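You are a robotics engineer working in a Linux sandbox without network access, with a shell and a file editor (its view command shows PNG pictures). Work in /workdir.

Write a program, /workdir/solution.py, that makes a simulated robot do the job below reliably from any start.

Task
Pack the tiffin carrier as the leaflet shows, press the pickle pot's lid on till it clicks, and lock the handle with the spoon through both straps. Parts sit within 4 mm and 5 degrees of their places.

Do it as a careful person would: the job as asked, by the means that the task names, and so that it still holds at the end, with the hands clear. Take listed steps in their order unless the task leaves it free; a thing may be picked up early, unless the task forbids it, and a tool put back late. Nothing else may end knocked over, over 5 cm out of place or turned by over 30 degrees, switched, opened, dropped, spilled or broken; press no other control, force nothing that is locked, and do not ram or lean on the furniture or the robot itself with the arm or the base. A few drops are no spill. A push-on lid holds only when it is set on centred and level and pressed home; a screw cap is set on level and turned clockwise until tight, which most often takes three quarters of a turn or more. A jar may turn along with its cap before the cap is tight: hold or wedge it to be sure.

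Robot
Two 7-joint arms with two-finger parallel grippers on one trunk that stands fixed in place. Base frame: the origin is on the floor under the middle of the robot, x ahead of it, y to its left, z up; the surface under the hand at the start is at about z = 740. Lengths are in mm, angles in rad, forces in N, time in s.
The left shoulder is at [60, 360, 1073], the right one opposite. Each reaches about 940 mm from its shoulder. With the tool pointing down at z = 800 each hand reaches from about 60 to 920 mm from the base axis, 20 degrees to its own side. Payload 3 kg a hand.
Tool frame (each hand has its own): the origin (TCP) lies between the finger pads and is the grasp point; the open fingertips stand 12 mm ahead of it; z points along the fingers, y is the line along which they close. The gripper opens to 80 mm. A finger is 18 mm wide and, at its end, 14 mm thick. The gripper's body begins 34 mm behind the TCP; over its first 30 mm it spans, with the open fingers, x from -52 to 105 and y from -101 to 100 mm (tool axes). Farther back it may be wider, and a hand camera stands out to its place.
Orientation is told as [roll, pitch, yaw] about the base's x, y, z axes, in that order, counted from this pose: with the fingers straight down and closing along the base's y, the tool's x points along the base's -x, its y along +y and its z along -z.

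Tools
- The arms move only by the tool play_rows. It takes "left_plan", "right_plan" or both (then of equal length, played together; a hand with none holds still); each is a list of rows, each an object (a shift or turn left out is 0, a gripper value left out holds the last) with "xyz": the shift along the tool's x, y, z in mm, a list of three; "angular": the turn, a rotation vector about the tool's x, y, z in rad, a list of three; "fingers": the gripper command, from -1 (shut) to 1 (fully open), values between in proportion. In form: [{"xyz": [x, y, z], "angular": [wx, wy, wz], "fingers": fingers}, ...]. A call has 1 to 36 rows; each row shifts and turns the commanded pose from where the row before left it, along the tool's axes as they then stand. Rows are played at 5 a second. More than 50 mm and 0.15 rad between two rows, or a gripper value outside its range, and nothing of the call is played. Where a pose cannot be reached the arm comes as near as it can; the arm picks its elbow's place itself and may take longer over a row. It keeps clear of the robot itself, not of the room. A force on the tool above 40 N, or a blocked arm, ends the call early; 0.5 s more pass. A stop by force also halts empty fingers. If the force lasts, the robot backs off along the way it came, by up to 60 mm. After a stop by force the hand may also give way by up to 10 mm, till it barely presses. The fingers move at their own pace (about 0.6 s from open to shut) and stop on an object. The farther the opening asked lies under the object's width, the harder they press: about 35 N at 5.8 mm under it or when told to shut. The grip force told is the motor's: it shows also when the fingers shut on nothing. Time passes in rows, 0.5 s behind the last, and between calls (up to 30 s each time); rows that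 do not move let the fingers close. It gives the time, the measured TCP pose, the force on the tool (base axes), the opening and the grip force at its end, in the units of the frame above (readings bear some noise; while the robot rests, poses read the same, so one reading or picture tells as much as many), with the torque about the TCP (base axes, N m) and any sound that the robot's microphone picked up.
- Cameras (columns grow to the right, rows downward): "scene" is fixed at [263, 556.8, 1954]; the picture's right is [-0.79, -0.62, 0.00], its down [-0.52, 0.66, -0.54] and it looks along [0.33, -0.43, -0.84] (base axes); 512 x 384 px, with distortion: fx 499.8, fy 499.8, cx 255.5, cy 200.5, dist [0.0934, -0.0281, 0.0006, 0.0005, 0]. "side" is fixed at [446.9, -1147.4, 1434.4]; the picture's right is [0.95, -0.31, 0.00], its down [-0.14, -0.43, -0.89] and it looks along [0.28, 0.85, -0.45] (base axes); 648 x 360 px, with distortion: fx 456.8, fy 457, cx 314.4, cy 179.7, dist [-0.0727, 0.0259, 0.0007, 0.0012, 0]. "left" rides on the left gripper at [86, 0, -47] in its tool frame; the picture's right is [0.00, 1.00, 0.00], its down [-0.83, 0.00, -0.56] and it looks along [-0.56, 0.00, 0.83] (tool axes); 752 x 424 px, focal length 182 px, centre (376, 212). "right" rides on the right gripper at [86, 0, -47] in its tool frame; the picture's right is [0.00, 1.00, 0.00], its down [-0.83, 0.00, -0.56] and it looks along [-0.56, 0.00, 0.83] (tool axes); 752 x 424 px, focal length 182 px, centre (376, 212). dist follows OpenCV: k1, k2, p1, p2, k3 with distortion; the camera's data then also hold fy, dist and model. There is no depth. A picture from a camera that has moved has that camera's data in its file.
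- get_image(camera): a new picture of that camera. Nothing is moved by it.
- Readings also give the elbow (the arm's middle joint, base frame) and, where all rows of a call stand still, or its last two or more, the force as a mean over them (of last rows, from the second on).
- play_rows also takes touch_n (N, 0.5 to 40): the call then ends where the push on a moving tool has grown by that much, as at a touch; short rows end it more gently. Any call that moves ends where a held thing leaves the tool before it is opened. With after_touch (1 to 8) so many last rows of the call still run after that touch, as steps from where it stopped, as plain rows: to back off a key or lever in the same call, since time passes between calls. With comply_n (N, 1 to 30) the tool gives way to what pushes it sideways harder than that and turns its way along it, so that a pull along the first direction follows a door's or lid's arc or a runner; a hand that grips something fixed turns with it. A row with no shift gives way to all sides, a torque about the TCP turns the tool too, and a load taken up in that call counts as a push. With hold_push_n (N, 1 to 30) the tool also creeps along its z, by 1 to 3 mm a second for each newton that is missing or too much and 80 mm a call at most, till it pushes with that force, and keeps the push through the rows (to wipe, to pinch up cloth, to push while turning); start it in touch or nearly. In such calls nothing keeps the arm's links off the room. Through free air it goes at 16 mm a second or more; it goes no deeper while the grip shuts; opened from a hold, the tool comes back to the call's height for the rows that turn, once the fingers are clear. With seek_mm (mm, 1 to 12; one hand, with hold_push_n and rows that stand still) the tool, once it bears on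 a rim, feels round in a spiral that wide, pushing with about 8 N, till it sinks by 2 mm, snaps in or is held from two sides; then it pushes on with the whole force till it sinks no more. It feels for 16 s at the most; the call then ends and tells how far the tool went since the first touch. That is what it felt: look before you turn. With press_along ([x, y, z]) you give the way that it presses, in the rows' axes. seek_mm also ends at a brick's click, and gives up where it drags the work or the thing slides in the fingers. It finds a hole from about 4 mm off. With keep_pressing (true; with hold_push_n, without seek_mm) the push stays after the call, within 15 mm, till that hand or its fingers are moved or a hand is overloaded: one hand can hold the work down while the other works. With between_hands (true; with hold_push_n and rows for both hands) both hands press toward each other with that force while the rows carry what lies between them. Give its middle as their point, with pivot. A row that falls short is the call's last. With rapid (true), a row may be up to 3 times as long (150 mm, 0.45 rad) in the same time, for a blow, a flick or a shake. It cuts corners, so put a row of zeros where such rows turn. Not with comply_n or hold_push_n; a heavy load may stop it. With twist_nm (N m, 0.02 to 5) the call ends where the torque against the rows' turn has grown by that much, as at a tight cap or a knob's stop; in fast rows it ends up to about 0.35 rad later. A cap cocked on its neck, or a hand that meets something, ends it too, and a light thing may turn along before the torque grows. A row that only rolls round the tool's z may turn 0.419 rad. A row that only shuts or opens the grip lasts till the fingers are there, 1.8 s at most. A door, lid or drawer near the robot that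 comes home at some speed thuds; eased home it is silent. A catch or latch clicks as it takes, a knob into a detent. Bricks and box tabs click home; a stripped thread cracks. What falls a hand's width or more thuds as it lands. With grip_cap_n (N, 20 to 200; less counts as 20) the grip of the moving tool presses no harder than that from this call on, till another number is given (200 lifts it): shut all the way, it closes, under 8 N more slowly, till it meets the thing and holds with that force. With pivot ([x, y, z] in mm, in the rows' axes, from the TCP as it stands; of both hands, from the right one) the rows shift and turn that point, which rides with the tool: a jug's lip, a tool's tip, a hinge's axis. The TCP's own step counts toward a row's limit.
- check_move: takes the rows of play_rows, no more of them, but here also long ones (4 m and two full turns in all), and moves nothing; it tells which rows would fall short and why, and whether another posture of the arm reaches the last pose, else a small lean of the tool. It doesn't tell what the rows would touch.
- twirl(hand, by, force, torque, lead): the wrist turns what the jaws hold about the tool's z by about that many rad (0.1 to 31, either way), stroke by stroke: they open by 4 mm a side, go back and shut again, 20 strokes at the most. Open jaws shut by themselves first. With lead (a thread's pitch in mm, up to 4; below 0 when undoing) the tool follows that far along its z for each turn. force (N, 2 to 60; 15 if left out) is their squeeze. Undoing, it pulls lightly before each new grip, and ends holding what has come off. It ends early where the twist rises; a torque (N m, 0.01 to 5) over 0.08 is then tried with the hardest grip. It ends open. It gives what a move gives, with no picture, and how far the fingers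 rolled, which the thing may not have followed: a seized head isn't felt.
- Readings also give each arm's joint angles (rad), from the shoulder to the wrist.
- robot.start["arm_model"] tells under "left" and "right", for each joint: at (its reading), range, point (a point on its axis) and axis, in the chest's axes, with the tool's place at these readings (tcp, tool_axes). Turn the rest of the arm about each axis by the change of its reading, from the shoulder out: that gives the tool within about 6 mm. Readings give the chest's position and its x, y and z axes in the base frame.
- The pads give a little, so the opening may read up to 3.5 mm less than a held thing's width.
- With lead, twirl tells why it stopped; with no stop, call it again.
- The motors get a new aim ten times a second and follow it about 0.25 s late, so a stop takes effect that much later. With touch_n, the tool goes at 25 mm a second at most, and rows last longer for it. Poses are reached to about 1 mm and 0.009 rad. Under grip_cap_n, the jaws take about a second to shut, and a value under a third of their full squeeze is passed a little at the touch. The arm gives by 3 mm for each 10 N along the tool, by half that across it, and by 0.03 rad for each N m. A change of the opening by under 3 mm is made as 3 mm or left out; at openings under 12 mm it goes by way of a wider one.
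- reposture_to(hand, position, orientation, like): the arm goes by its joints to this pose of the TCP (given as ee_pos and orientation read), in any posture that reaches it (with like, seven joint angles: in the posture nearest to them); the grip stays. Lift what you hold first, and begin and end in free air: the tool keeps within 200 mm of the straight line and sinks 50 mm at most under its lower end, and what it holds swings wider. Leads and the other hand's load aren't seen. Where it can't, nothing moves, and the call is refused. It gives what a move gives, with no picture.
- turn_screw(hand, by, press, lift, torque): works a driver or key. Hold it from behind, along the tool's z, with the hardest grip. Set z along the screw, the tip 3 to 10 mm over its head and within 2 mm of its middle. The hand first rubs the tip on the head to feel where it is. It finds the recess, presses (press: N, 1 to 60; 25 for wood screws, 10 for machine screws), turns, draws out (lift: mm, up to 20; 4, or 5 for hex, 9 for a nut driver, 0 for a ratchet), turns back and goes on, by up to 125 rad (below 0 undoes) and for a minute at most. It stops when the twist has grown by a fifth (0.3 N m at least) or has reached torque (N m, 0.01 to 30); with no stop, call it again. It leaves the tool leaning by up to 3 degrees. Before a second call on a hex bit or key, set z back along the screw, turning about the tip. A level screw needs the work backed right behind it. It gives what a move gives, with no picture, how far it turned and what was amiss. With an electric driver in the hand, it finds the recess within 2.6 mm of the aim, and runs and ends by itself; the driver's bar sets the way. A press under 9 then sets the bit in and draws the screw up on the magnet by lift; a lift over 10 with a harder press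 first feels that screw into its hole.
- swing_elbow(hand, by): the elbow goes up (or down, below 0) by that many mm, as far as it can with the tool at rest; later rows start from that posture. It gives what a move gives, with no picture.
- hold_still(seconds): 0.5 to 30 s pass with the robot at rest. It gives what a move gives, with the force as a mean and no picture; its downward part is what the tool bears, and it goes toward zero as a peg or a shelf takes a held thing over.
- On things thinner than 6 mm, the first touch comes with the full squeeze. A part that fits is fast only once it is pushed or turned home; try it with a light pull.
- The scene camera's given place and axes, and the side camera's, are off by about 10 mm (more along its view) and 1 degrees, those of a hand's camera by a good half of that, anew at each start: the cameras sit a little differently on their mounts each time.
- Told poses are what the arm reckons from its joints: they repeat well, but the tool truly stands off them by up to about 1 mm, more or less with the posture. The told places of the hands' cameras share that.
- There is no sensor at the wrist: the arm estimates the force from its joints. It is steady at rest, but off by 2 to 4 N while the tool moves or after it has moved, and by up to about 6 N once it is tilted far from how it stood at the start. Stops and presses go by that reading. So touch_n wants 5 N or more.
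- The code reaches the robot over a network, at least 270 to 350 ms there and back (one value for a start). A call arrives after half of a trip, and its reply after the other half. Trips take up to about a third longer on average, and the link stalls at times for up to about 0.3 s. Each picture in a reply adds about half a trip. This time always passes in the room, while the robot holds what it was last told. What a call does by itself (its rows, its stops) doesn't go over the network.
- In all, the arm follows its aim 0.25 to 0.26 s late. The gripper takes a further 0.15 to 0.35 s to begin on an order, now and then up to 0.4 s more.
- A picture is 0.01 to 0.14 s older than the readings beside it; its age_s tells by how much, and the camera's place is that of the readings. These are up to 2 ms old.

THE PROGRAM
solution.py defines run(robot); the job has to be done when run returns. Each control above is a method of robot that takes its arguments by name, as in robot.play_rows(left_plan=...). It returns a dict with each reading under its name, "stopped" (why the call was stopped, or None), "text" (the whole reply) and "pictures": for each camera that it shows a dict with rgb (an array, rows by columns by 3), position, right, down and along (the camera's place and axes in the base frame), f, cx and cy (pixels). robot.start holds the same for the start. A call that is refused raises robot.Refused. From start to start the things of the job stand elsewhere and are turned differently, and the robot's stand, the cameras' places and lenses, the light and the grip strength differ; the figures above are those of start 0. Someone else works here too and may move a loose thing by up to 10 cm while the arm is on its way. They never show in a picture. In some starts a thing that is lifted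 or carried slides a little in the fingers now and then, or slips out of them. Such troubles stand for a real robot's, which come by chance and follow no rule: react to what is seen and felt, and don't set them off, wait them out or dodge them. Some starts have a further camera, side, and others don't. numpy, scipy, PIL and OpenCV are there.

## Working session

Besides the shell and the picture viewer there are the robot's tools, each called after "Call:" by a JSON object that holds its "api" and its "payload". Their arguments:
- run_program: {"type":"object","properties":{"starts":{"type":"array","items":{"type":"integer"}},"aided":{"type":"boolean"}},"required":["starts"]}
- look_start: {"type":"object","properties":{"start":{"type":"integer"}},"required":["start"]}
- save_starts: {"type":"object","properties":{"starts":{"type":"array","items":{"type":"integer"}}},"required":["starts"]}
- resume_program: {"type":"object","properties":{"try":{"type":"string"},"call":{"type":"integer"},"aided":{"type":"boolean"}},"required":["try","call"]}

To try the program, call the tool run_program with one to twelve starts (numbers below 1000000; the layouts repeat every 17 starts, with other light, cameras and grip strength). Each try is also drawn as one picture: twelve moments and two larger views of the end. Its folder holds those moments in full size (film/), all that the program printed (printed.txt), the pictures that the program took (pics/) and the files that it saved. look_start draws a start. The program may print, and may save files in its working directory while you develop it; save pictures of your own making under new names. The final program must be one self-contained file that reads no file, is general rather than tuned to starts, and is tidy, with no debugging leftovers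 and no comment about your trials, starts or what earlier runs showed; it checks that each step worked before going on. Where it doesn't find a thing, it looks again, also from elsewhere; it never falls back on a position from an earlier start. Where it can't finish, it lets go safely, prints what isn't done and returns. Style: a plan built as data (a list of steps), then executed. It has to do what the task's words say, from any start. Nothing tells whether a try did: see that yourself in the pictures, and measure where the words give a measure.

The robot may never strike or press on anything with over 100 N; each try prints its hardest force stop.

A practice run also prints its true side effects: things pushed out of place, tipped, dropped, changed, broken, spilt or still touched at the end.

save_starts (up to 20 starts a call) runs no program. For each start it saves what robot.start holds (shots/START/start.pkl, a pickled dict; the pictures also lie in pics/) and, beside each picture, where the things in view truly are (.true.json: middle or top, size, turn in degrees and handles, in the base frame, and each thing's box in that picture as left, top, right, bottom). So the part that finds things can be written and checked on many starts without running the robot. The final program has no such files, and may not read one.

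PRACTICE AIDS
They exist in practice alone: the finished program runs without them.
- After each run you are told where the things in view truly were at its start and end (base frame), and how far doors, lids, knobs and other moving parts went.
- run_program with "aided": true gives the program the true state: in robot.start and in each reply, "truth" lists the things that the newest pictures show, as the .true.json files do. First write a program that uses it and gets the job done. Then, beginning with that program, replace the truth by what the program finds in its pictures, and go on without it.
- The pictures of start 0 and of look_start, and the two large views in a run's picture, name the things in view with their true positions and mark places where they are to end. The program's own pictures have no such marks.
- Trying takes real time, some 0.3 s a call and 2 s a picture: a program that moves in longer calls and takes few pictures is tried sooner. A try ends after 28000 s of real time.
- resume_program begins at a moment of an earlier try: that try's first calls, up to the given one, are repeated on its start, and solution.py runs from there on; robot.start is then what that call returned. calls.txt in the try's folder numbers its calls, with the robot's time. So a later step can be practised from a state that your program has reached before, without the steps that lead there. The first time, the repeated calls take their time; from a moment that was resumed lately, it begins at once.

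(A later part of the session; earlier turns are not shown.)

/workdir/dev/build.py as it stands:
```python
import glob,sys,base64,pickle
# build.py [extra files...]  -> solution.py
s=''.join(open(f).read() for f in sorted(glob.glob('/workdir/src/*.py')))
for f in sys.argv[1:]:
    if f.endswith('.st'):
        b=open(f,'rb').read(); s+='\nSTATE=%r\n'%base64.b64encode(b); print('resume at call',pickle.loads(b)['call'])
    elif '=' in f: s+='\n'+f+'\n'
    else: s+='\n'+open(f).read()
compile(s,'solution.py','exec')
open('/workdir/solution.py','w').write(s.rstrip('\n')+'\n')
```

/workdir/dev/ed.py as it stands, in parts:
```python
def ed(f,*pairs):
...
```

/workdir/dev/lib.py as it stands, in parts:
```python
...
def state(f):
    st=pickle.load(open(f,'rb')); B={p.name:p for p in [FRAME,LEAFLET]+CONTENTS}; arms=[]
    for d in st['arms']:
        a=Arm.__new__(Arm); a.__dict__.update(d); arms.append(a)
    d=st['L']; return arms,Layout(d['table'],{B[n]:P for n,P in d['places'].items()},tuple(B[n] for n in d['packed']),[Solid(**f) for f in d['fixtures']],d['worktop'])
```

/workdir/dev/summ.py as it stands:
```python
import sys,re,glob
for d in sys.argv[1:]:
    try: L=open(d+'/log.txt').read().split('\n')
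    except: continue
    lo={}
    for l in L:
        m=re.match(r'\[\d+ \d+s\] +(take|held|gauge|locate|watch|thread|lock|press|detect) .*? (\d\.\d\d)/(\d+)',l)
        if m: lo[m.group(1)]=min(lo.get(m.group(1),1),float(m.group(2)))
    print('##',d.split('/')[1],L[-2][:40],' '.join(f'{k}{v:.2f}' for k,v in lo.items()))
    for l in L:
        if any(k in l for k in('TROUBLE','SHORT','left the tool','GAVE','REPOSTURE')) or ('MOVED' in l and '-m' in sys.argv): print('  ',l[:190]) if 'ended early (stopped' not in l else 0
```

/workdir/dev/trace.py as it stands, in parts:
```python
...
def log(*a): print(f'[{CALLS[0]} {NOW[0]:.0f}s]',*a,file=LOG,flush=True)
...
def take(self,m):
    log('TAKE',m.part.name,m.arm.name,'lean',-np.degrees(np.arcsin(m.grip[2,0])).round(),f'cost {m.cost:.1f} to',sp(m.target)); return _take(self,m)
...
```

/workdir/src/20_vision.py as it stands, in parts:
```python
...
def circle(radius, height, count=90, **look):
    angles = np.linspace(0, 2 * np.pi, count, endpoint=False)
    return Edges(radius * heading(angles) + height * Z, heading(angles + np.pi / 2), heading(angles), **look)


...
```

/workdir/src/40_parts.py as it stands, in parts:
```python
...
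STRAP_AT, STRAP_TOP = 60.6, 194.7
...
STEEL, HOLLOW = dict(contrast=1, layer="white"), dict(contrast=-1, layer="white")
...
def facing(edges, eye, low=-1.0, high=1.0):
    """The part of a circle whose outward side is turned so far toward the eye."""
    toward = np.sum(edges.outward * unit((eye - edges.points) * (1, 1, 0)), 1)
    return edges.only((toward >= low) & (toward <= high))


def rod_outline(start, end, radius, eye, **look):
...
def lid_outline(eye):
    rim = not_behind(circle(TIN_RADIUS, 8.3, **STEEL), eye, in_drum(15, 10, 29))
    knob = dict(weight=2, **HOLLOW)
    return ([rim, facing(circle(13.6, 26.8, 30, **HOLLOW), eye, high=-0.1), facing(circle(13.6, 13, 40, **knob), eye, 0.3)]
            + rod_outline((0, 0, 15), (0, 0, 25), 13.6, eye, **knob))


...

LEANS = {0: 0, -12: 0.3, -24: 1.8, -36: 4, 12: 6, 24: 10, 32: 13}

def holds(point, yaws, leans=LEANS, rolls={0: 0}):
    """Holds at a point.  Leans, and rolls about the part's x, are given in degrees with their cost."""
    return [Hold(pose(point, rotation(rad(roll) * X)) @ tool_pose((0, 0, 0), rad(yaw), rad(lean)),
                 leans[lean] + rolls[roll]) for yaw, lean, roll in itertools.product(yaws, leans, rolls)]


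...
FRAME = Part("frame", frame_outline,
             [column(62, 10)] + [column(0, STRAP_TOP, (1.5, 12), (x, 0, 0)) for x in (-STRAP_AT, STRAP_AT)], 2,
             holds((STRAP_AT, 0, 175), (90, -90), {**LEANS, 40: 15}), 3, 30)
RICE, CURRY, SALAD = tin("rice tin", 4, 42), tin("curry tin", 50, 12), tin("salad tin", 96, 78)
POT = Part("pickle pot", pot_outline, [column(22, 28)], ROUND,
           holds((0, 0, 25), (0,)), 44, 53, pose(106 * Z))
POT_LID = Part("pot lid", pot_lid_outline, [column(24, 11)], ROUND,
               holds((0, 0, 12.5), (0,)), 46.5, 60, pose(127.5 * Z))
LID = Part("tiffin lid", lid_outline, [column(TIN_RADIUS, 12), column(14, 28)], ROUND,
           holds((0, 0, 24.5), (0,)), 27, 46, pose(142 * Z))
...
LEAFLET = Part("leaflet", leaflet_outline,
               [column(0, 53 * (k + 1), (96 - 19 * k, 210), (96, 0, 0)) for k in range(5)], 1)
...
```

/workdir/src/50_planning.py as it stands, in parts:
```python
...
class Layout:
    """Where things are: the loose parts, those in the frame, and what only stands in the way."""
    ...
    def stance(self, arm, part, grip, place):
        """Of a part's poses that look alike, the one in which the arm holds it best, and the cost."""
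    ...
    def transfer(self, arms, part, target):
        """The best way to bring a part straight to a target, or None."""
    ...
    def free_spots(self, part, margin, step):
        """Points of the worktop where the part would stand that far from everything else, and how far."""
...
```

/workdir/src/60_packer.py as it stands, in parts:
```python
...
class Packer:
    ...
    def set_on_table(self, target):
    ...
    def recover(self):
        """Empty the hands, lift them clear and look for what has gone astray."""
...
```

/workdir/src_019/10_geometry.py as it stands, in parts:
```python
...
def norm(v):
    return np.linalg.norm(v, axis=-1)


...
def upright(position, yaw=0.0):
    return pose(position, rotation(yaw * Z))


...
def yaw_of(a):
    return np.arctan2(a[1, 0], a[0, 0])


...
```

```bash
cd /workdir; sed -n 330,600p src/60_packer.py; cat src/70_plan.py; cat dev/trace.py
```

```text
        """Let the load down between the straps, stage by stage.  Returns whether it has at most brushed them."""
        for height in [clear - depth for depth in (12, 28, 46, 66, 116) if clear - depth > 15] + [9]:
            for last_try in (False, True):
                touched = self.bring(shifted(target, height * Z))
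                if self.measure_grip(3.5)[1] or (touched and last_try):
                    return False
                if not touched:
                    break
        return True

    def set_in(self, target):
        """Bring the load over the frame, line it up and lower it into its seat."""
        arm, part = self.load.arm, self.load.part
        clear = self.layout.table + STRAP_TOP + 6 - target[2, 3]
        for _ in range(3):
            target = self.line_up(target, clear)
            height = arm.aim[2, 3] - self.layout.table
            if self.lower(target, clear):
                place = self.let_go(target)
                if not seated(part, target, place):
                    self.layout = self.layout.moved(part, place)
                    raise Trouble(f"the {part.name} is not seated")
                self.layout = self.layout.packing(part)
                return
            self.rise(arm, height + 6)
        raise Trouble(f"the {part.name} does not go in")

    # Threading the spoon.

    def watch(self, watcher, poses, frame):
        """Measure spoon and straps from the side.  Returns the frame's pose and the last view."""
        holder, views = self.load.arm, []
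        if gap(watcher.aim, poses[-1])[0] < gap(watcher.aim, poses[0])[0]:
            poses = poses[::-1]
        for tool in poses:
            self.go(watcher, tool)
            views.append(watcher.look())
        straps = fit_pose(top_outline, views, frame, (4, 4, 3, 0, 0, 0.04))
        if straps.share < 0.3:
            raise self.lost(FRAME, "is not where it was")
        tool = holder.look().tool
        spoon = fit_pose(SPOON.outline, views, tool @ inverse(self.load.grip), (3, 3, 3, 0.02, 0.06, 0.04))
        if spoon.share < 0.4:
            raise Trouble("the spoon hangs askew in the fingers")
        self.load.grip = inverse(spoon.place) @ tool
        return straps.place, views[-1]

    def thread(self, watcher, frame, view):
        """Push the spoon through both slots, as long as the straps stand still.  Returns whether it is through."""
        holder = self.load.arm

        def straps(view):
            return fit_pose(top_outline, [view], frame, (5, 0, 0, 0, 0, 0)).place

        at_rest = straps(view)
        for tip in (65, 56, 46, 20, -20, -55, -64, -74, -88):
            stopped = holder.move(spoon_pose(frame, tip) @ self.load.grip, pace=Pace(3, 0.01), touch_n=6.5)
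            self.expect_held()
            holder.look()
            if stopped or gap(at_rest, straps(watcher.look()))[0] > 2:
                holder.move(spoon_pose(frame, 80) @ self.load.grip, pace=SLOW)
                return False
        return True

    # The steps of the plan.

    def survey(self):
        views = [view for arm in self.arms for view in self.calibrate(arm)]
        chart = Chart(views, *WORK_AREA)
        self.spot(LEAFLET, chart)
        for part in [FRAME] + CONTENTS:
            if not self.spot(part, chart):
                self.search(part)
        self.layout.fixtures = [SPOON_REST.at(self.layout.places[SPOON])]
        footprints = np.vstack([solid.underside() for solid in self.layout.solids(LEAFLET)])
        self.layout.worktop = cv2.convexHull(footprints[:, :2].astype(np.float32))[:, 0]

    def place_frame(self):
        move = self.layout.frame_move(self.arms)
        if move:
            self.take(move)
            self.set_on_table(move.target)

    def pack(self, part):
        for _ in range(4):
            if part in self.layout.packed:
                return
            self.stand_up(part)
            move = self.layout.next_transfer(self.arms, part)
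            if move:
                self.take(move)
                (self.set_in if self.layout.in_frame(part, move.target) else self.set_on_table)(move.target)
            else:
                self.draw_near(part)
        if part not in self.layout.packed:
            raise Trouble(f"the {part.name} has not come to its place")

    def press(self, part):
        """Press with both fingertips, harder and harder, till the lid clicks."""
        self.pack(part)
        if self.clicked():
            return
        options = []
        for arm, hold in itertools.product(self.arms, part.holds):
            grip = pose((0, 0, part.solids[0].top + FINGERTIP), hold.grip[:3, :3])
            place, cost = self.layout.stance(arm, part, grip, self.layout.seat(part))
            options.append((cost + 3 * hold.cost + gap(arm.aim, place @ grip)[0] / 100, arm, grip, place))
        _, arm, grip, place = min(options, key=lambda option: option[0])
        self.park(self.other(arm))
        views = []
        for height in (70, 25):
            self.go(arm, shifted(place @ grip, height * Z))
            arm.set_opening(14)
            views.append(arm.look())
            fit = fit_pose(part.outline, views, place, (4, 4, 2, 0, 0, 0))
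            if not confirms(views[-1], part.outline, fit.place):
                raise self.lost(FRAME, "is not where it was")
        tool = pose((*fit.place[:2, 3], place[2, 3]), place[:3, :3]) @ grip
        arm.move(shifted(tool, 7 * Z), pace=SLOW, touch_n=6.5)
        arm.move(shifted(tool, -6 * Z), pace=CREEP, touch_n=6.5)
        for force in (10, 15, 20, 25, 30, 30):
            if not self.clicked():
                arm.play([arm.aim] * 6, hold_push_n=force, press_along=(-Z @ tool[:3, :3]).tolist())
        arm.move(shifted(arm.aim, 25 * Z), pace=STEADY)
        arm.look()
        self.rise(arm, tool[2, 3] - self.layout.table + 45)
        if not self.clicked():
            self.layout = self.layout.moved(part, fit.place).unpacking(part)
            raise Trouble(f"the {part.name} does not click")

    def clicked(self):
        return any(sound in arm.sounds for arm in self.arms for sound in ("snap", "click"))

    def lock(self, part):
        """One hand threads the spoon through the straps while the other one's camera watches."""
        move = self.layout.next_transfer(self.arms, part)
        if not move:
            raise Trouble("no arm can bring the spoon to the straps")
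        holder, watcher = move.arm, self.other(move.arm)
        frame = move.target @ inverse(part.seat)
        self.layout = self.layout.moved(FRAME, frame)
        self.take(move)
        self.go(holder, within_reach(holder, spoon_pose(frame, 110) @ self.load.grip))
        frame = self.gauge([self.measure_grip()[0]], move.target) @ inverse(part.seat)
        self.bring(spoon_pose(frame, 80))
        tools = np.array([spoon_pose(frame, tip) @ self.load.grip for tip in (80, -88)])
        poses = self.layout.watch_poses(watcher, frame, STRAP_AT, holder, tools)
        if len(poses) < 2:
            self.layout.failed.append((holder, move.hold))
            raise Trouble("the other hand has no room to watch the spoon")
        watcher.play([watcher.aim], 80)
        for allowed in (1.5, 1.5, 2, 2.5, 3, 3.5):
            frame, view = self.watch(watcher, poses, frame)
            if displacement(part, holder.aim @ inverse(self.load.grip), spoon_pose(frame, 80)) > allowed:
                self.bring(spoon_pose(frame, 80))
            elif self.thread(watcher, frame, view):
                break
        else:
            raise Trouble("the spoon does not go through the straps")
        holder.set_opening(part.gape)
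        self.load = None
        self.layout = self.layout.packing(part)
        self.rise(holder, OVERHEAD)
        fit = fit_pose(part.outline, [watcher.look()], frame @ part.seat, (3, 1, 2, 0, 0.02, 0.01))
        if fit.share < 0.3 or gap(fit.place, frame @ part.seat)[0] > 4:
            self.layout = self.layout.unpacking(part)
            raise self.lost(part, "is not in the straps")

    def withdraw(self):
        for arm in self.arms:
            self.park(arm)

    # After a trouble.

    def put_back(self):
        """Set the load down where it came from, or on the nearest free spot."""
        load = self.load
        places = [] if load.source is None or self.layout.in_frame(load.part, load.source) else [load.source]
        spots = self.layout.free_spots(load.part, 20, 30)[0]
        places += [upright(spot) for spot in spots[np.argsort(norm(spots - load.arm.aim[:3, 3]))]]
        for place in places:
            place, cost = self.layout.stance(load.arm, load.part, load.grip, place)
            if np.isfinite(cost):
                return self.set_on_table(place)
        raise Trouble(f"there is no room for the {load.part.name}")

    def recover(self):
        """Empty the hands, lift them clear and look for what has gone astray."""
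        if self.load:
            arm, part = self.load.arm, self.load.part
            arm.play([arm.aim])
            if arm.grips(part.width):
                self.park(self.other(arm))
                self.put_back()
            else:
                below = arm.aim @ inverse(self.load.grip)
                self.layout = self.layout.moved(part, upright((*below[:2, 3], self.layout.table), yaw_of(below)))
                self.load = None
                self.astray.append(forms(part)[0])
                arm.set_opening(part.gape)
        for arm in self.arms:
            self.rise(arm, OVERHEAD, 25)
        while self.astray:
            self.search(self.astray[0])
            if self.astray.pop(0) is FRAME and not self.layout.packed:
                self.place_frame()

    def carry_out(self, step):
        """Try a step till it has worked.  Returns whether it has."""
        for attempt in range(ATTEMPTS):
            try:
                if attempt:
                    self.recover()
                step.action(self, *step.parts)
                return True
            except Trouble as trouble:
                print(f"Trying to {step.words}: {trouble}.")
        return False

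    def give_up(self):
        """Let go of any load as safely as may be and take the hands away."""
        self.astray = []
        for action in (self.recover, self.withdraw):
            try:
                action()
            except Trouble as trouble:
                print(f"While leaving the work: {trouble}.")


# ---------------------------------------------------------------- the plan

@dataclass
class Step:
    words: str
    action: callable
    parts: tuple = ()


PLAN = [
    Step("find the parts", Packer.survey),
    Step("stand the frame where both hands reach it", Packer.place_frame),
    Step("set the rice tin in the frame", Packer.pack, (RICE,)),
    Step("set the curry tin on the rice tin", Packer.pack, (CURRY,)),
    Step("set the salad tin on the curry tin", Packer.pack, (SALAD,)),
    Step("set the pickle pot in the salad tin", Packer.pack, (POT,)),
    Step("lay the pot's lid on the pot", Packer.pack, (POT_LID,)),
    Step("press the pot's lid on till it clicks", Packer.press, (POT_LID,)),
    Step("lay the tiffin lid on the salad tin", Packer.pack, (LID,)),
    Step("slip the handle over both straps", Packer.pack, (HANDLE,)),
    Step("lock the handle with the spoon", Packer.lock, (SPOON,)),
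    Step("take the hands away", Packer.withdraw),
]


def run(robot):
    packer = Packer(robot)
    for number, step in enumerate(PLAN):
        if not packer.carry_out(step):
            packer.give_up()
            print("Not done: " + "; ".join(left.words for left in PLAN[number:]) + ".")
            return
    print("The tiffin carrier is packed and locked.")
# ---- development tracing (never part of the final file)
import pickle, sys, time, base64
np.set_printoptions(precision=2,suppress=True,linewidth=200)
LOG=open('log.txt','w'); CALLS=[0]; TRUE={}; NOW=[0]; PK=[None]; META={}; JOINTS=[]; STATE=None; AT=0; PRE=None; UPTO=99
NAMES={'tiffin frame':FRAME,'chicken rice tin':RICE,'curry tin':CURRY,'salad tin':SALAD,'pickle pot':POT,'pickle pot lid':POT_LID,'tiffin lid':LID,'tiffin handle':HANDLE,'tiffin spoon':SPOON,'leaflet':LEAFLET}
BYNAME={p.name:p for p in NAMES.values()}
def log(*a): print(f'[{CALLS[0]} {NOW[0]:.0f}s]',*a,file=LOG,flush=True)
def sp(P): return f"{P[:3,3].round(1)} y{np.degrees(yaw_of(P)):.1f} t{np.degrees(tilt_of(P)):.1f}"
def sd(A,B):
    d=inverse(A)@B; return f"{d[:3,3].round(1)} {np.degrees(rotation_vector(d)).round(1)}"
def tr(part):
    t=TRUE.get([n for n,p in NAMES.items() if p.name==part.name][0])
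    return f"TRUE {[int(x) for x in t['centre']]} z{t['foot_top_z'][0]:.0f} y{t['yaw']:.0f} t{t['tilt']}" if t else ''
def take_truth(r):
    t=r.get('truth')
    if isinstance(t,dict): t=t.get('things',[])
    for k in t or []:
        o=TRUE.get(k['name']); pk=PK[0]
        if o and (norm(np.subtract(o['centre'],k['centre']))>2.5 or abs(o['tilt']-k['tilt'])>1) and not (pk and pk.load and forms(pk.load.part)[0] is NAMES.get(k['name'])):
            log('   MOVED',k['name'],o['centre'],k['centre'],'yaw',o['yaw'],k['yaw'],'tilt',k['tilt'])
        TRUE[k['name']]=k
robot_model={n:[[-2.86234, 2.86234], [-1.72788, 1.72788], [-2.86234, 2.86234], [0.10472, 3.03687], [-2.86234, 2.86234], [-0.57596, 3.12414], [-3.64774, 2.07694]] for n in('left','right')}
def spy(robot):
    def note(r):
        CALLS[0]+=1; NOW[0]=r.get('time_s',NOW[0]); take_truth(r)
        if r.get('heard'): log('   HEARD',r['heard'])
        if r.get('stopped'): log('   STOP',r['stopped'][:70],r['left_ee_pos'],r['right_ee_pos'])
        return r
    class R:
        start=robot.start; Refused=robot.Refused
        def get_image(s,**k): return note(robot.get_image(**k))
        def play_rows(s,**k):
            r=note(robot.play_rows(**k))
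            for n in('left','right'):
                j=r[n+'_joint angles']; m=robot_model[n]
                if n+'_plan' in k: JOINTS.append((CALLS[0],n,j,r[n+'_ee_pos'],r[n+'_orientation']))
                if n+'_plan' in k and min(min(a-lo,hi-a) for a,(lo,hi) in zip(j,m))<.15: log('   LIMIT',n,j)
            return r
        def reposture_to(s,**k):
            r=note(robot.reposture_to(**k)); log('   REPOSTURE',k['hand'],[a for a in PK[0].arms if a.name==k['hand']][0].reading[k['hand']+'_joint angles'],r[k['hand']+'_joint angles'],r[k['hand']+'_ee_pos'],r[k['hand']+'_orientation']); return r
    take_truth(robot.start); return R()
_look=Arm.look
def look(self):
    v=_look(self); v.call=CALLS[0]; pk=PK[0]
    META[v.call]=dict(arm=self.name,mount=self.mount,opening=v.opening,load=(pk.load.part.name,pk.load.grip,pk.load.arm.name) if pk.load else None,
                      places={p.name:P for p,P in pk.layout.places.items()},packed=[p.name for p in pk.layout.packed],truth=dict(TRUE))
    return v
Arm.look=look
_play=Arm.play
def play(self,poses,*a,**k):
    want=poses[-1]; s=_play(self,poses,*a,**k)
    if s=='fell short': log('   SHORT',self.name,'want',sp(want),'is',sp(self.tool),'spare',self.spare_reach(want),self.wrist_turn(want),self.reading[self.name+'_joint angles'],[l[:300] for l in self.reading['text'].split('\n') if not l.startswith(('time','left','right','chest'))])
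    return s
Arm.play=play
_fit=fit_pose; FITS=[]
def fit_pose(outline,views,guess,play,*a):
    f=_fit(outline,views,guess,play,*a); fr=sys._getframe(1); who=fr.f_code.co_name
    if who not in('fit','detect'):
        if who=='close_in': who='take'
        part=fr.f_locals.get('base') or fr.f_locals.get('part')
        if who=='confirms': 
            if f.share<.7: log('     confirms',f'{f.share:.2f}/{f.count}')
        else: log('  ',who,getattr(outline,'__name__','').replace('_outline',''),'d',sd(guess,f.place),f'{f.share:.2f}/{f.count}',sp(f.place),tr(part) if isinstance(part,Part) else '')
        FITS.append((CALLS[0],who,[v.call for v in views],guess,f.place,play))
    return f
_held=held_pose
def held_pose(part,view,before):
    f=_held(part,view,before); pk=PK[0]
    log('   held',sd(before,f.place),f'{f.share:.2f}/{f.count} disp{displacement(part,f.place,before):.1f} o{view.opening} at',sp(view.tool@before),tr(part)); return f
_detect=detect
def detect(part,outline,chart,height,*a):
    f=_detect(part,outline,chart,height,*a); log(' detect',part.name,f and f'{sp(f.place)} {f.share:.2f}/{f.count}',tr(part)); return f
_take=Packer.take
def take(self,m):
    log('TAKE',m.part.name,m.arm.name,'lean',-np.degrees(np.arcsin(m.grip[2,0])).round(),f'cost {m.cost:.1f} to',sp(m.target)); return _take(self,m)
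Packer.take=take
def _tinit(self,*a): Exception.__init__(self,*a); log('TROUBLE',*a)
Trouble.__init__=_tinit
def checkpoint(pk,n):
    L=pk.layout
    st=dict(call=CALLS[0],step=n,arms=[{k:v for k,v in a.__dict__.items() if k not in('robot','reading')} for a in pk.arms],TRUE=TRUE,
            L=dict(table=L.table,places={p.name:P for p,P in L.places.items()},packed=[p.name for p in L.packed],fixtures=[f.__dict__ for f in L.fixtures],worktop=L.worktop))
    pickle.dump(st,open(f'state_{n}.st','wb'))
def run(robot):
    robot=spy(robot); first=0
    if STATE:
        st=pickle.loads(base64.b64decode(STATE)); pk=Packer.__new__(Packer); pk.arms=[]; pk.load=None; pk.astray=[]
        for d in st['arms']:
            a=Arm.__new__(Arm); a.__dict__.update(d); a.robot=robot; a.reading=robot.start; pk.arms.append(a)
        d=st['L']; pk.layout=Layout(d['table'],{BYNAME[n]:P for n,P in d['places'].items()},tuple(BYNAME[n] for n in d['packed']),[Solid(**f) for f in d['fixtures']],d['worktop'])
        CALLS[0]=st['call']; TRUE.update(st['TRUE']); first=st['step']
    else: pk=Packer(robot)
    PK[0]=pk
    try:
        if AT:
            CALLS[0]=AT
            for a in pk.arms: a.aim=a.tool
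        if PRE: exec(PRE,globals(),dict(pk=pk))
        for n,step in list(enumerate(PLAN))[first:UPTO]:
            log('=====',n,step.words); t=time.process_time()
            if not pk.carry_out(step):
                pk.give_up(); print('Not done:',step.words); log('GAVE UP'); return
            for a in pk.arms[:1]: a.play([a.aim])
            checkpoint(pk,n+1)
        log('DONE'); print('done')
    finally:
        pickle.dump(dict(META=META,FITS=FITS,JOINTS=JOINTS,mounts={a.name:a.mount for a in pk.arms}),open('meta.pk','wb'))
```

```bash
cd /workdir; grep -v "^\[.*held\|confirms" runs/029_start35/log.txt | cut -c1-150 | grep -i "none\|TAKE \|TROUBLE" | grep -v "   take" | head; cat runs/029_start35/printed.txt | head; python3 dev/build.py; awk 'length>120{print FILENAME": "FNR": "length}' solution.py; python3 -m pyflakes solution.py 2>&1 | head; tail -5 solution.py
```

```text
[27 0s] TAKE frame left lean 40.0 cost 4.9 to [734.7  95.2 740. ] y-135.1 t0.0
[51 118s] TAKE pickle pot left lean 32.0 cost 11.0 to [704.7 395.2 740. ] y-40.0 t0.0
[58 129s] TROUBLE the pickle pot is not where it was
[67 145s] TAKE pot lid left lean 24.0 cost 7.3 to [674.7 395.2 740. ] y-40.0 t0.0
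[90 178s] none for handle
[90 178s] TAKE rice tin left lean 32.0 cost 0.4 to [674.7 275.2 740. ] y0.0 t0.0
[99 195s] TROUBLE the rice tin is not where it was
done
solution.py: 710: 123
python3.13: No module named pyflakes
        if not packer.carry_out(step):
            packer.give_up()
            print("Not done: " + "; ".join(left.words for left in PLAN[number:]) + ".")
            return
    print("The tiffin carrier is packed and locked.")
```

```bash
cd /workdir; sed -n '/TAKE pickle/,/TAKE pot lid/p;/TAKE rice/,$p' runs/029_start35/log.txt | cut -c1-190; cat dev/x5.py; ls runs/029_start35/pics | tail -30
```

```text
[51 118s] TAKE pickle pot left lean 32.0 cost 11.0 to [704.7 395.2 740. ] y-40.0 t0.0
[54 124s]    take pot d [ 0.6 -0.9 -0.7] [0. 0. 0.] 1.00/108 [684.3 490.8 739.3] y0.0 t0.0 TRUE [683, 490, 754] z740 y-124 t0
[56 126s]    take pot d [-0.2 -0.  -0.3] [0. 0. 0.] 0.98/212 [684.  490.8 739.7] y0.0 t0.0 TRUE [683, 490, 754] z740 y-124 t0
[58 129s]    take pot d [-0.3 -0.  -0.1] [0. 0. 0.] 0.71/234 [683.7 490.8 739.9] y0.0 t0.0 TRUE [683, 490, 754] z740 y-124 t0
[58 129s]      confirms 0.30/39
[58 129s] TROUBLE the pickle pot is not where it was
[67 145s]  detect pickle pot [683.7 491.2 740.2] y0.0 t0.0 0.99/320 TRUE [683, 490, 754] z740 y-124 t0
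[67 145s] TAKE pot lid left lean 24.0 cost 7.3 to [674.7 395.2 740. ] y-40.0 t0.0
[90 178s] TAKE rice tin left lean 32.0 cost 0.4 to [674.7 275.2 740. ] y0.0 t0.0
[92 185s]    REPOSTURE left [-1.152, -0.815, 0.782, 2.562, 0.567, 1.271, -0.74] [-0.113, -0.564, -0.12, 2.594, -0.072, 1.107, -0.18] [419.9, 450.1, 1079.9] [0.0, -0.004, 0.004]
[95 189s]    take tin d [ 0.7 -0.4 -0.2] [0. 0. 0.] 0.96/173 [665.1 269.5 739.8] y0.0 t0.0 TRUE [664, 269, 766] z740 y-92 t0
[97 191s]    take tin d [ 0.1 -0.  -0.3] [0. 0. 0.] 0.93/333 [665.2 269.5 739.7] y0.0 t0.0 TRUE [664, 269, 766] z740 y-92 t0
[99 195s]    take tin d [-0.   0.  -0.3] [0. 0. 0.] 0.71/335 [665.2 269.5 739.7] y0.0 t0.0 TRUE [664, 269, 766] z740 y-92 t0
[99 195s]      confirms 0.05/6
[99 195s] TROUBLE the rice tin is not where it was
[108 211s]  detect rice tin [664.4 269.9 739.8] y0.0 t0.0 1.00/540 TRUE [664, 269, 766] z740 y-92 t0
[108 211s] DONE
def exp(pk):
    L=pk.layout
    for part,h in ((FRAME,holds((STRAP_AT,0,175),(90,-90),{40:0})),(POT,holds((0,0,25),(0,),{32:0})),(POT_LID,holds((0,0,12.5),(0,),{24:0})),(HANDLE,holds((0,0,38.5),(0,),{20:0})),(RICE,holds((0,56,49.5),(0,180),{32:0}))):
        part.holds=h; spots,room=pk.layout.free_spots(part,30,30); m=None
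        for s in spots[np.argsort(np.abs(norm(spots-pk.layout.places[part][:3,3])-100))][:40]:
            m=m or pk.layout.transfer(pk.arms,part,upright(s,yaw_of(pk.layout.places[part])))
        if not m: log('none for',part.name); continue
        try: pk.take(m); pk.set_on_table(m.target)
        except Trouble: pk.recover()
085_left.json
085_left.png
089_left.json
089_left.png
091_left.json
091_left.png
093_left.json
093_left.png
098_left.json
098_left.png
100_left.json
100_left.png
107_left.json
107_left.png
109_left.json
109_left.png
111_left.json
111_left.png
117_left.json
117_left.png
119_left.json
119_left.png
122_left.json
122_left.png
127_left.json
127_left.png
130_left.json
130_left.png
132_left.json
132_left.png
```

```bash
cd /workdir; ls runs/029_start35/pics | tr '\n' ' '; echo; grep -n "get_image" runs/029_start35/calls.txt | tail -32 | cut -c1-80 | tr '\n' ';'
```

```text
041_left.json 041_left.png 044_left.json 044_left.png 046_left.json 046_left.png 051_left.json 051_left.png 054_left.json 054_left.png 061_left.json 061_left.png 064_left.json 064_left.png 066_left.json 066_left.png 070_left.json 070_left.png 072_left.json 072_left.png 074_left.json 074_left.png 080_left.json 080_left.png 083_left.json 083_left.png 085_left.json 085_left.png 089_left.json 089_left.png 091_left.json 091_left.png 093_left.json 093_left.png 098_left.json 098_left.png 100_left.json 100_left.png 107_left.json 107_left.png 109_left.json 109_left.png 111_left.json 111_left.png 117_left.json 117_left.png 119_left.json 119_left.png 122_left.json 122_left.png 127_left.json 127_left.png 130_left.json 130_left.png 132_left.json 132_left.png 
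20:20 38.7 s get_image;22:22 42.1 s get_image;24:24 45.5 s get_image;26:26 49.7 s get_image;31:31 91.0 s get_image;33:33 93.2 s get_image;35:35 96.6 s get_image;39:39 101.6 s get_image;41:41 104.6 s get_image;47:47 114.6 s get_image;49:49 116.6 s get_image;51:51 118.6 s get_image;54:54 123.9 s get_image;56:56 126.1 s get_image;58:58 129.5 s get_image;63:63 138.1 s get_image;65:65 141.3 s get_image;67:67 145.7 s get_image;70:70 150.7 s get_image;72:72 152.9 s get_image;74:74 156.6 s get_image;78:78 161.8 s get_image;80:80 165.5 s get_image;86:86 174.5 s get_image;88:88 176.5 s get_image;90:90 178.4 s get_image;95:95 189.3 s get_image;97:97 191.6 s get_image;99:99 195.0 s get_image;104:104 203.4 s get_image;106:106 206.6 s get_image;108:108 210.9 s get_image;
```

```bash
cd /workdir; python3 -c "
from PIL import Image
a=[Image.open(f'runs/029_start35/pics/{n}_left.png') for n in ('072','074','119','122')]
w,h=a[0].size
o=Image.new('RGB',(2*w,2*h))
for i,x in enumerate(a): o.paste(x,((i%2)*w,(i//2)*h))
o.save('view/l32.png')"
```

```text
(no output)
```

View /workdir/view/l32.png

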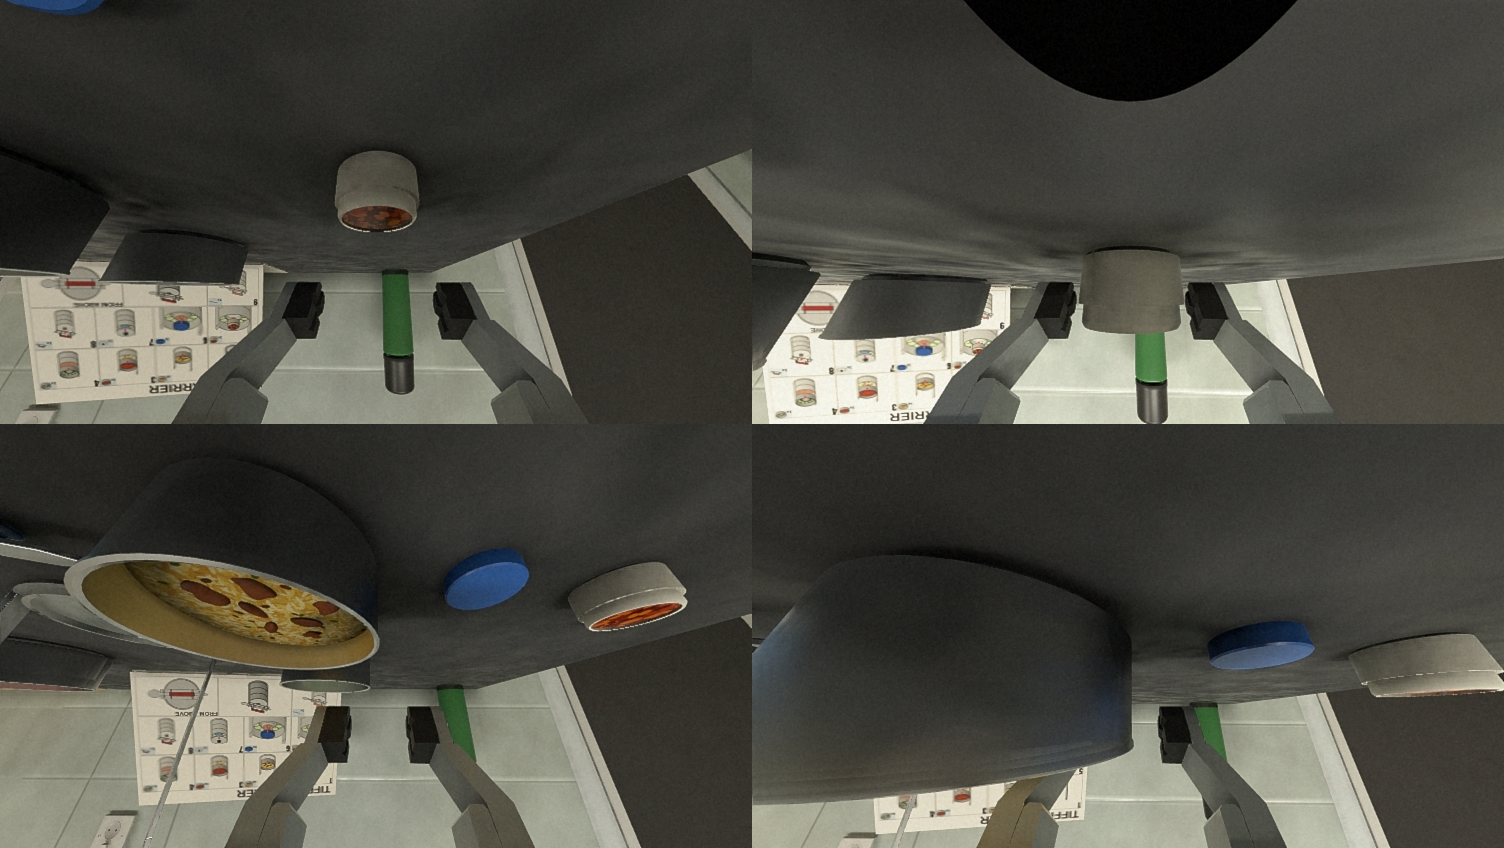

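```bash
cd /workdir; cat dev/fuzz2.py; cat dev/lib.py | head -40
```

```text
exec(open('/workdir/dev/fuzz.py').read().split("if __name__")[0])
def job2(n):
    f=F[n].replace('state_1','state_2'); arms,L=state(f); rng=np.random.default_rng(n); out=[]; tot=0
    fr=L.places[FRAME][:3,3]
    for part in CONTENTS:
        k=0
        for _ in range(300):
            src=L.places[part][:3,3]; u=rng.uniform(0.1,1); p=src+u*(fr-src)+rng.normal(0,45,3); p[2]=740+part.heights[-1]
            P=upright(p,yaw_of(L.places[part])+rng.normal(0,.6))
            pts=np.vstack([s.at(P).underside() for s in part.solids])+Z
            if clearance(pts[None],np.zeros(len(pts)),L.solids(part))[0]<1 or pts[:,0].min()<L.worktop[:,0].min()-15: continue
            tot+=1; k+=1
            if not finish(L.moved(part,P),arms,part): out.append(f'{part.name} d{norm(P[:3,3]-fr):.0f}')
            if k==4: break
        L=L.packing(part)
    print(n,tot,out,flush=True)
Pool(2).map(job2,sorted(F),1)
import glob,pickle,sys,time,json
for _f in sorted(glob.glob('/workdir/src/*.py')):
    exec(compile(open(_f).read(),_f,'exec'))
np.set_printoptions(precision=3,suppress=True,linewidth=200)
def mount_of(x): return nudged(NOMINAL_MOUNT,np.r_[x[:3],np.array(x[3:6])/100])
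def rect(v,T,xr,yr,k,gamma=0.7,grid=10):
    A,B=np.meshgrid(np.arange(*xr,1/k),np.arange(yr[1],yr[0],-1/k))
    uv=v.project(carry(T,np.stack([A,B,0*A],-1)))
    im=sample(v.rgb,uv)[:,:,::-1]
    im=np.ascontiguousarray((255*(im/255.)**gamma).astype(np.uint8))
    if grid:
        for x in np.arange(np.ceil(xr[0]/grid)*grid,xr[1],grid):
            c=int(round((x-xr[0])*k)); im[::6,c]=(0,255,0) if x else (0,0,255); cv2.putText(im,'%g'%x,(c+1,10),0,0.33,(0,255,255),1)
        for y in np.arange(np.ceil(yr[0]/grid)*grid,yr[1],grid):
            c=min(int(round((yr[1]-y)*k)),im.shape[0]-1); im[c,::6]=(0,255,0) if y else (0,0,255); cv2.putText(im,'%g'%y,(0,c-1),0,0.33,(0,255,255),1)
    return im
def tile(ims,cols,out='/workdir/view/a.png'):
    h=max(i.shape[0] for i in ims); w=max(i.shape[1] for i in ims); rows=(len(ims)+cols-1)//cols
    M=np.zeros((rows*h,cols*w,3),np.uint8)
    for k,i in enumerate(ims): M[k//cols*h:k//cols*h+i.shape[0],k%cols*w:k%cols*w+i.shape[1]]=i
    cv2.imwrite(out,M)
def load(f):
    v=View.__new__(View); v.__dict__={'load':[],**pickle.load(open(f,'rb'))}; return v
def state(f):
    st=pickle.load(open(f,'rb')); B={p.name:p for p in [FRAME,LEAFLET]+CONTENTS}; arms=[]
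    for d in st['arms']:
        a=Arm.__new__(Arm); a.__dict__.update(d); arms.append(a)
    d=st['L']; return arms,Layout(d['table'],{B[n]:P for n,P in d['places'].items()},tuple(B[n] for n in d['packed']),[Solid(**f) for f in d['fixtures']],d['worktop'])
```

```bash
cd /workdir; sed -n 1,60p dev/fuzz.py; cat > /tmp/r.py <<'E'
exec(open('/workdir/dev/lib.py').read())
arms,L=state('/workdir/runs/027_start35/state_1.st')
a=arms[0]
for part,pt in((POT,(0,0,25)),(POT_LID,(0,0,12.5)),(RICE,(0,56,49.5))):
  for lean in(-36,-24,-12,0,12,18,24,32):
    hs=holds(pt,(0,180) if part is RICE else (0,),{lean:0}); best=0
    for d in range(700,1000,5):
        E=Layout(740,{FRAME:upright((0,-900,740))})
        P=upright((*(a.shoulder[:2]+d*np.array([np.cos(-.3),np.sin(-.3)])),740))
        if any(np.isfinite(E.stance(a,part,h.grip,P)[1]) for h in hs): best=d
    print(part.name,lean,best)
for f in sorted(glob.glob('/workdir/runs/02[07]_start*/state_1.st')):
    arms,L=state(f); print(f.split('/')[3],{p.name[:6]:int(min(norm((P[:3,3]-a.shoulder)[:2]) for a in arms)) for p,P in L.places.items() if p is not LEAFLET})
E
python3 /tmp/r.py
```

```text
import os
os.environ['OMP_NUM_THREADS']=os.environ['OPENBLAS_NUM_THREADS']='1'
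exec(open('/workdir/dev/lib.py').read())
from multiprocessing import Pool
F={}
for f in sorted(glob.glob('/workdir/runs/0[12][0789]_*/state_1.st')):
    if f.split('/')[-2][:3] in('018','019','020','027'): F[int(f.split('/')[-2].split('start')[1])%17]=f
def shove(L,part,rng):
    for _ in range(200):
        P=shifted(L.places[part],rng.uniform(50,100)*heading(rng.uniform(0,7)))
        pts=np.vstack([s.at(P).underside() for s in part.solids])+Z
        if clearance(pts[None],np.zeros(len(pts)),L.solids(part))[0]>10 and pts[:,0].min()>L.worktop[:,0].min()-15: return P
def finish(L,arms,part):
    s=''
    for k in range(4):
        t=L.next_transfer(arms,part)
        if not t:
            t=L.pull(arms,part) if part in TINS else None
            if not t: return None
            s+='P'
        elif L.in_frame(part,t.target): return s+'D'
        else: s+='R'
        L=L.moved(part,t.target)
def job(n):
    arms,L=state(F[n]); rng=np.random.default_rng(n); out=[]; tot=0
    def settle(L):
        m=L.frame_move(arms); return L.moved(FRAME,m.target) if m else L
    for k in range(3):
        P=shove(L,FRAME,rng)
        if P is not None:
            tot+=1; M=settle(L.moved(FRAME,P)); c=M.packing_cost(arms)
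            if c>200: out.append(f'frame {P[:2,3].round()} cost {c:.0f}')
    L=settle(L); out.insert(0,f'cost {L.packing_cost(arms):.0f} lock {replace(L,packed=tuple(CONTENTS[:-1])).locking_cost(arms):.0f}')
    for part in CONTENTS[:-1]:
        for k in range(8):
            P=shove(L,part,rng)
            if P is None: continue
            tot+=1
            if not finish(L.moved(part,P),arms,part): out.append(f'{part.name} {P[:2,3].round()} y{np.degrees(yaw_of(P)):.0f}')
        L=L.packing(part)
    print(n,tot,out,flush=True)
if __name__=='__main__':
    print(sorted(F)); Pool(os.cpu_count()).map(job,[int(a) for a in sys.argv[1:]] or sorted(F),1)
pickle pot -36 875
pickle pot -24 855
pickle pot -12 825
pickle pot 0 790
pickle pot 12 825
pickle pot 18 840
pickle pot 24 855
pickle pot 32 870
pot lid -36 870
pot lid -24 855
pot lid -12 825
pot lid 0 785
pot lid 12 825
pot lid 18 840
pot lid 24 855
pot lid 32 0
rice tin -36 900
rice tin -24 880
rice tin -12 860
rice tin 0 850
rice tin 12 860
rice tin 18 870
rice tin 24 880
rice tin 32 895
020_start13 {'frame': 768, 'rice t': 559, 'curry ': 761, 'salad ': 771, 'pickle': 595, 'pot li': 737, 'tiffin': 579, 'handle': 603, 'spoon': 658}
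020_start15 {'frame': 782, 'rice t': 583, 'curry ': 817, 'salad ': 751, 'pickle': 550, 'pot li': 619, 'tiffin': 618, 'handle': 711, 'spoon': 614}
020_start17 {'frame': 849, 'rice t': 625, 'curry ': 786, 'salad ': 800, 'pickle': 685, 'pot li': 596, 'tiffin': 605, 'handle': 769, 'spoon': 679}
020_start18 {'frame': 823, 'rice t': 610, 'curry ': 782, 'salad ': 771, 'pickle': 637, 'pot li': 533, 'tiffin': 587, 'handle': 660, 'spoon': 605}
020_start20 {'frame': 703, 'rice t': 594, 'curry ': 856, 'salad ': 748, 'pickle': 627, 'pot li': 724, 'tiffin': 652, 'handle': 718, 'spoon': 574}
020_start21 {'frame': 770, 'rice t': 584, 'curry ': 765, 'salad ': 787, 'pickle': 792, 'pot li': 690, 'tiffin': 616, 'handle': 600, 'spoon': 586}
020_start22 {'frame': 741, 'rice t': 680, 'curry ': 783, 'salad ': 832, 'pickle': 580, 'pot li': 632, 'tiffin': 610, 'handle': 627, 'spoon': 617}
020_start23 {'frame': 803, 'rice t': 527, 'curry ': 796, 'salad ': 788, 'pickle': 638, 'pot li': 678, 'tiffin': 598, 'handle': 596, 'spoon': 663}
020_start24 {'frame': 759, 'rice t': 615, 'curry ': 746, 'salad ': 875, 'pickle': 785, 'pot li': 648, 'tiffin': 618, 'handle': 578, 'spoon': 633}
020_start27 {'frame': 776, 'rice t': 621, 'curry ': 765, 'salad ': 785, 'pickle': 665, 'pot li': 759, 'tiffin': 598, 'handle': 624, 'spoon': 613}
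020_start29 {'frame': 762, 'rice t': 584, 'curry ': 819, 'salad ': 857, 'pickle': 770, 'pot li': 520, 'tiffin': 609, 'handle': 701, 'spoon': 621}
020_start8 {'frame': 786, 'rice t': 571, 'curry ': 883, 'salad ': 895, 'pickle': 720, 'pot li': 624, 'tiffin': 610, 'handle': 754, 'spoon': 664}
027_start30 {'frame': 768, 'rice t': 561, 'curry ': 760, 'salad ': 773, 'pickle': 596, 'pot li': 738, 'tiffin': 578, 'handle': 603, 'spoon': 659}
027_start32 {'frame': 782, 'rice t': 582, 'curry ': 816, 'salad ': 751, 'pickle': 549, 'pot li': 618, 'tiffin': 618, 'handle': 711, 'spoon': 614}
027_start33 {'frame': 750, 'rice t': 617, 'curry ': 754, 'salad ': 778, 'pickle': 521, 'pot li': 778, 'tiffin': 564, 'handle': 565, 'spoon': 630}
027_start34 {'frame': 849, 'rice t': 626, 'curry ': 784, 'salad ': 801, 'pickle': 685, 'pot li': 596, 'tiffin': 605, 'handle': 766, 'spoon': 679}
027_start35 {'frame': 823, 'rice t': 610, 'curry ': 781, 'salad ': 771, 'pickle': 637, 'pot li': 533, 'tiffin': 586, 'handle': 658, 'spoon': 606}
027_start36 {'frame': 791, 'rice t': 620, 'curry ': 744, 'salad ': 735, 'pickle': 742, 'pot li': 573, 'tiffin': 597, 'handle': 561, 'spoon': 633}
027_start37 {'frame': 704, 'rice t': 596, 'curry ': 856, 'salad ': 749, 'pickle': 626, 'pot li': 723, 'tiffin': 652, 'handle': 719, 'spoon': 576}
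027_start38 {'frame': 771, 'rice t': 585, 'curry ': 764, 'salad ': 788, 'pickle': 793, 'pot li': 692, 'tiffin': 615, 'handle': 599, 'spoon': 587}
027_start39 {'frame': 741, 'rice t': 681, 'curry ': 783, 'salad ': 833, 'pickle': 581, 'pot li': 632, 'tiffin': 610, 'handle': 628, 'spoon': 617}
027_start40 {'frame': 802, 'rice t': 527, 'curry ': 797, 'salad ': 787, 'pickle': 637, 'pot li': 676, 'tiffin': 598, 'handle': 596, 'spoon': 662}
027_start41 {'frame': 761, 'rice t': 617, 'curry ': 745, 'salad ': 877, 'pickle': 787, 'pot li': 650, 'tiffin': 617, 'handle': 578, 'spoon': 635}
```

```bash
cd /workdir; cat dev/ed.py; cat > /tmp/e.py <<'E'
exec(open('dev/ed.py').read())
ed('40',"LEANS = {0: 0, -12: 0.3, -24: 1.8, -36: 4, 12: 6, 24: 10, 32: 13}","LEANS = {0: 0, -12: 0.3, -24: 1.8, -36: 4, 12: 6, 18: 10}     # farther forward, the camera sinks below a rim",
"{**LEANS, 40: 15}","{**LEANS, 28: 12, 40: 15}",
'''    knob = dict(weight=2, **HOLLOW)
    return ([rim, facing(circle(13.6, 26.8, 30, **HOLLOW), eye, high=-0.1), facing(circle(13.6, 13, 40, **knob), eye, 0.3)]
            + rod_outline((0, 0, 15), (0, 0, 25), 13.6, eye, **knob))
''','''    knob_top = facing(circle(13.6, 26.8, 30, **HOLLOW), eye, high=-0.1)
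    knob_foot = facing(circle(13.6, 13, 40, weight=2, **HOLLOW), eye, low=0.3)
    return [rim, knob_top, knob_foot] + rod_outline((0, 0, 15), (0, 0, 25), 13.6, eye, weight=2, **HOLLOW)
''')
E
python3 /tmp/e.py
cat > dev/x5.py <<'E'
def exp(pk):
    L=pk.layout
    for part,h in ((FRAME,holds((STRAP_AT,0,175),(90,-90),{40:0})),(POT,holds((0,0,25),(0,),{18:0})),(LID,holds((0,0,24.5),(0,),{18:0})),(RICE,holds((0,56,49.5),(0,180),{18:0}))):
        part.holds=h; spots,room=pk.layout.free_spots(part,30,30); m=None
        for s in spots[np.argsort(np.abs(norm(spots-pk.layout.places[part][:3,3])-100))][:40]:
            m=m or pk.layout.transfer(pk.arms,part,upright(s,yaw_of(pk.layout.places[part])))
        if not m: log('none for',part.name); continue
        try: pk.take(m); pk.set_on_table(m.target)
        except Trouble: pk.recover()
E
tail -c 300 /dev/null; python3 dev/build.py dev/trace.py dev/x5.py runs/027_start35/state_1.st UPTO=0 'PRE="exp(pk)"'
```

```text
def ed(f,*pairs):
    f=f if f.startswith(('dev/','/')) else __import__('glob').glob(f'/workdir/src/{f}*')[0]; s=open(f).read()
    for a,b in zip(pairs[::2],pairs[1::2]):
        if isinstance(a,tuple):
            i=s.index(a[0]); j=s.index(a[1],i+1) if a[1] else len(s); s=s[:i]+b+s[j:]
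        else:
            assert s.count(a)==1,(s.count(a),a); s=s.replace(a,b)
    open(f,'w').write(s)
resume at call 27
```

Call:
{"api": "resume_program", "payload": {"try": "027_start35", "call": 27, "aided": true}}

```text
start 35: the program ran to its end; ended at 223 s after 95 calls; force stops 0; side effects: none; picture: runs/030_start35/film.png
truly, at the start (base frame, mm): tiffin frame middle [814.0, 30.0, 837.0], turned 44.0 degrees; chicken rice tin middle [664.0, 269.0, 766.0], turned -92.0 degrees; curry tin middle [808.0, -133.0, 766.0], turned 179.0 degrees; salad tin middle [825.0, 257.0, 766.0], turned -179.0 degrees; pickle pot middle [683.0, 490.0, 754.0], turned -124.0 degrees; tiffin lid middle [612.0, -159.0, 754.0], turned -90.0 degrees; tiffin handle middle [720.0, -372.0, 765.0], turned -80.0 degrees; tiffin spoon middle [605.0, 94.0, 759.0], turned -110.0 degrees; pickle pot lid middle [589.0, 429.0, 746.0], turned -44.0 degrees; spoon rest middle [605.0, 94.0, 749.0], turned -110.0 degrees
truly, at the end (base frame, mm): tiffin frame middle [734.0, 94.0, 837.0], turned 44.0 degrees; chicken rice tin middle [674.0, 275.0, 766.0], turned -92.0 degrees; curry tin middle [808.0, -133.0, 766.0], turned 179.0 degrees; salad tin middle [825.0, 257.0, 766.0], turned -179.0 degrees; pickle pot middle [704.0, 396.0, 754.0], turned 166.0 degrees; tiffin lid middle [645.0, -85.0, 754.0], turned -80.0 degrees; tiffin handle middle [720.0, -372.0, 765.0], turned -80.0 degrees; tiffin spoon middle [605.0, 94.0, 759.0], turned -110.0 degrees; pickle pot lid middle [589.0, 429.0, 746.0], turned -44.0 degrees; spoon rest middle [605.0, 94.0, 749.0], turned -110.0 degrees
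done
```

```bash
cd /workdir; python3 dev/summ.py runs/030_start35; grep "confirms\|TAKE\|held" runs/030_start35/log.txt | cut -c1-130; python3 dev/build.py; awk 'length>120{print FILENAME": "FNR": "length}' solution.py; wc solution.py
```

```text
## 030_start35 [122 222s] DONE take0.70 held0.68 locate0.77
[27 0s] TAKE frame left lean 40.0 cost 4.9 to [734.7  95.2 740. ] y-135.1 t0.0
[39 102s]    held [-0.2  0.6 -1.5] [-0.   0.1  0.4] 0.75/173 disp1.9 o2.9 at [815.4  29.5 754.2] y-136.1 t0.3 TRUE [814, 29, 851] 
[41 105s]    held [-0.   0.2 -0.3] [0.1 0.1 0.2] 0.82/173 disp0.6 o2.9 at [734.4  96.9 753.7] y-135.2 t0.3 TRUE [733, 96, 852] z75
[51 118s] TAKE pickle pot left lean 18.0 cost 0.2 to [704.7 395.2 740. ] y-60.0 t0.0
[62 134s]    held [-0.  -0.1 -0.6] [-0.2  0.2  0. ] 0.79/67 disp0.8 o40.9 at [684.6 490.8 754.1] y10.0 t0.3 TRUE [683, 490, 768] z
[64 139s]    held [ 0.  -0.2 -0.1] [ 0.1  0.1 -0. ] 0.81/68 disp0.3 o40.9 at [704.5 395.4 753.8] y-59.9 t0.3 TRUE [703, 396, 768] 
[74 152s] TAKE tiffin lid right lean 18.0 cost 0.0 to [644.7 -84.8 740. ] y30.0 t0.0
[86 172s]    held [-0.6  0.  -3.3] [0.3 0.2 0. ] 0.98/86 disp3.7 o27.0 at [ 612.2 -159.4  753. ] y19.9 t0.2 TRUE [612, -159, 765] 
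[88 174s]    held [-0. -0. -0.] [-0.  0. -0.] 0.98/86 disp0.1 o27.0 at [644.9 -84.4 754.7] y30.0 t0.1 TRUE [645, -84, 770] z755 y-
[98 187s] TAKE rice tin left lean 18.0 cost 0.0 to [674.7 275.2 740. ] y0.0 t0.0
[110 206s]    held [ 0.9  0.5 -0.4] [0.4 0.  0. ] 0.70/77 disp1.3 o4.3 at [664.7 270.9 753.5] y0.1 t0.3 TRUE [664, 271, 779] z753 
[112 208s]    held [0.1 0.1 0. ] [ 0.1 -0.1 -0. ] 0.68/75 disp0.2 o4.3 at [674.6 274.3 754. ] y0.1 t0.2 TRUE [673, 274, 780] z754 
 2096 11415 95357 solution.py
```

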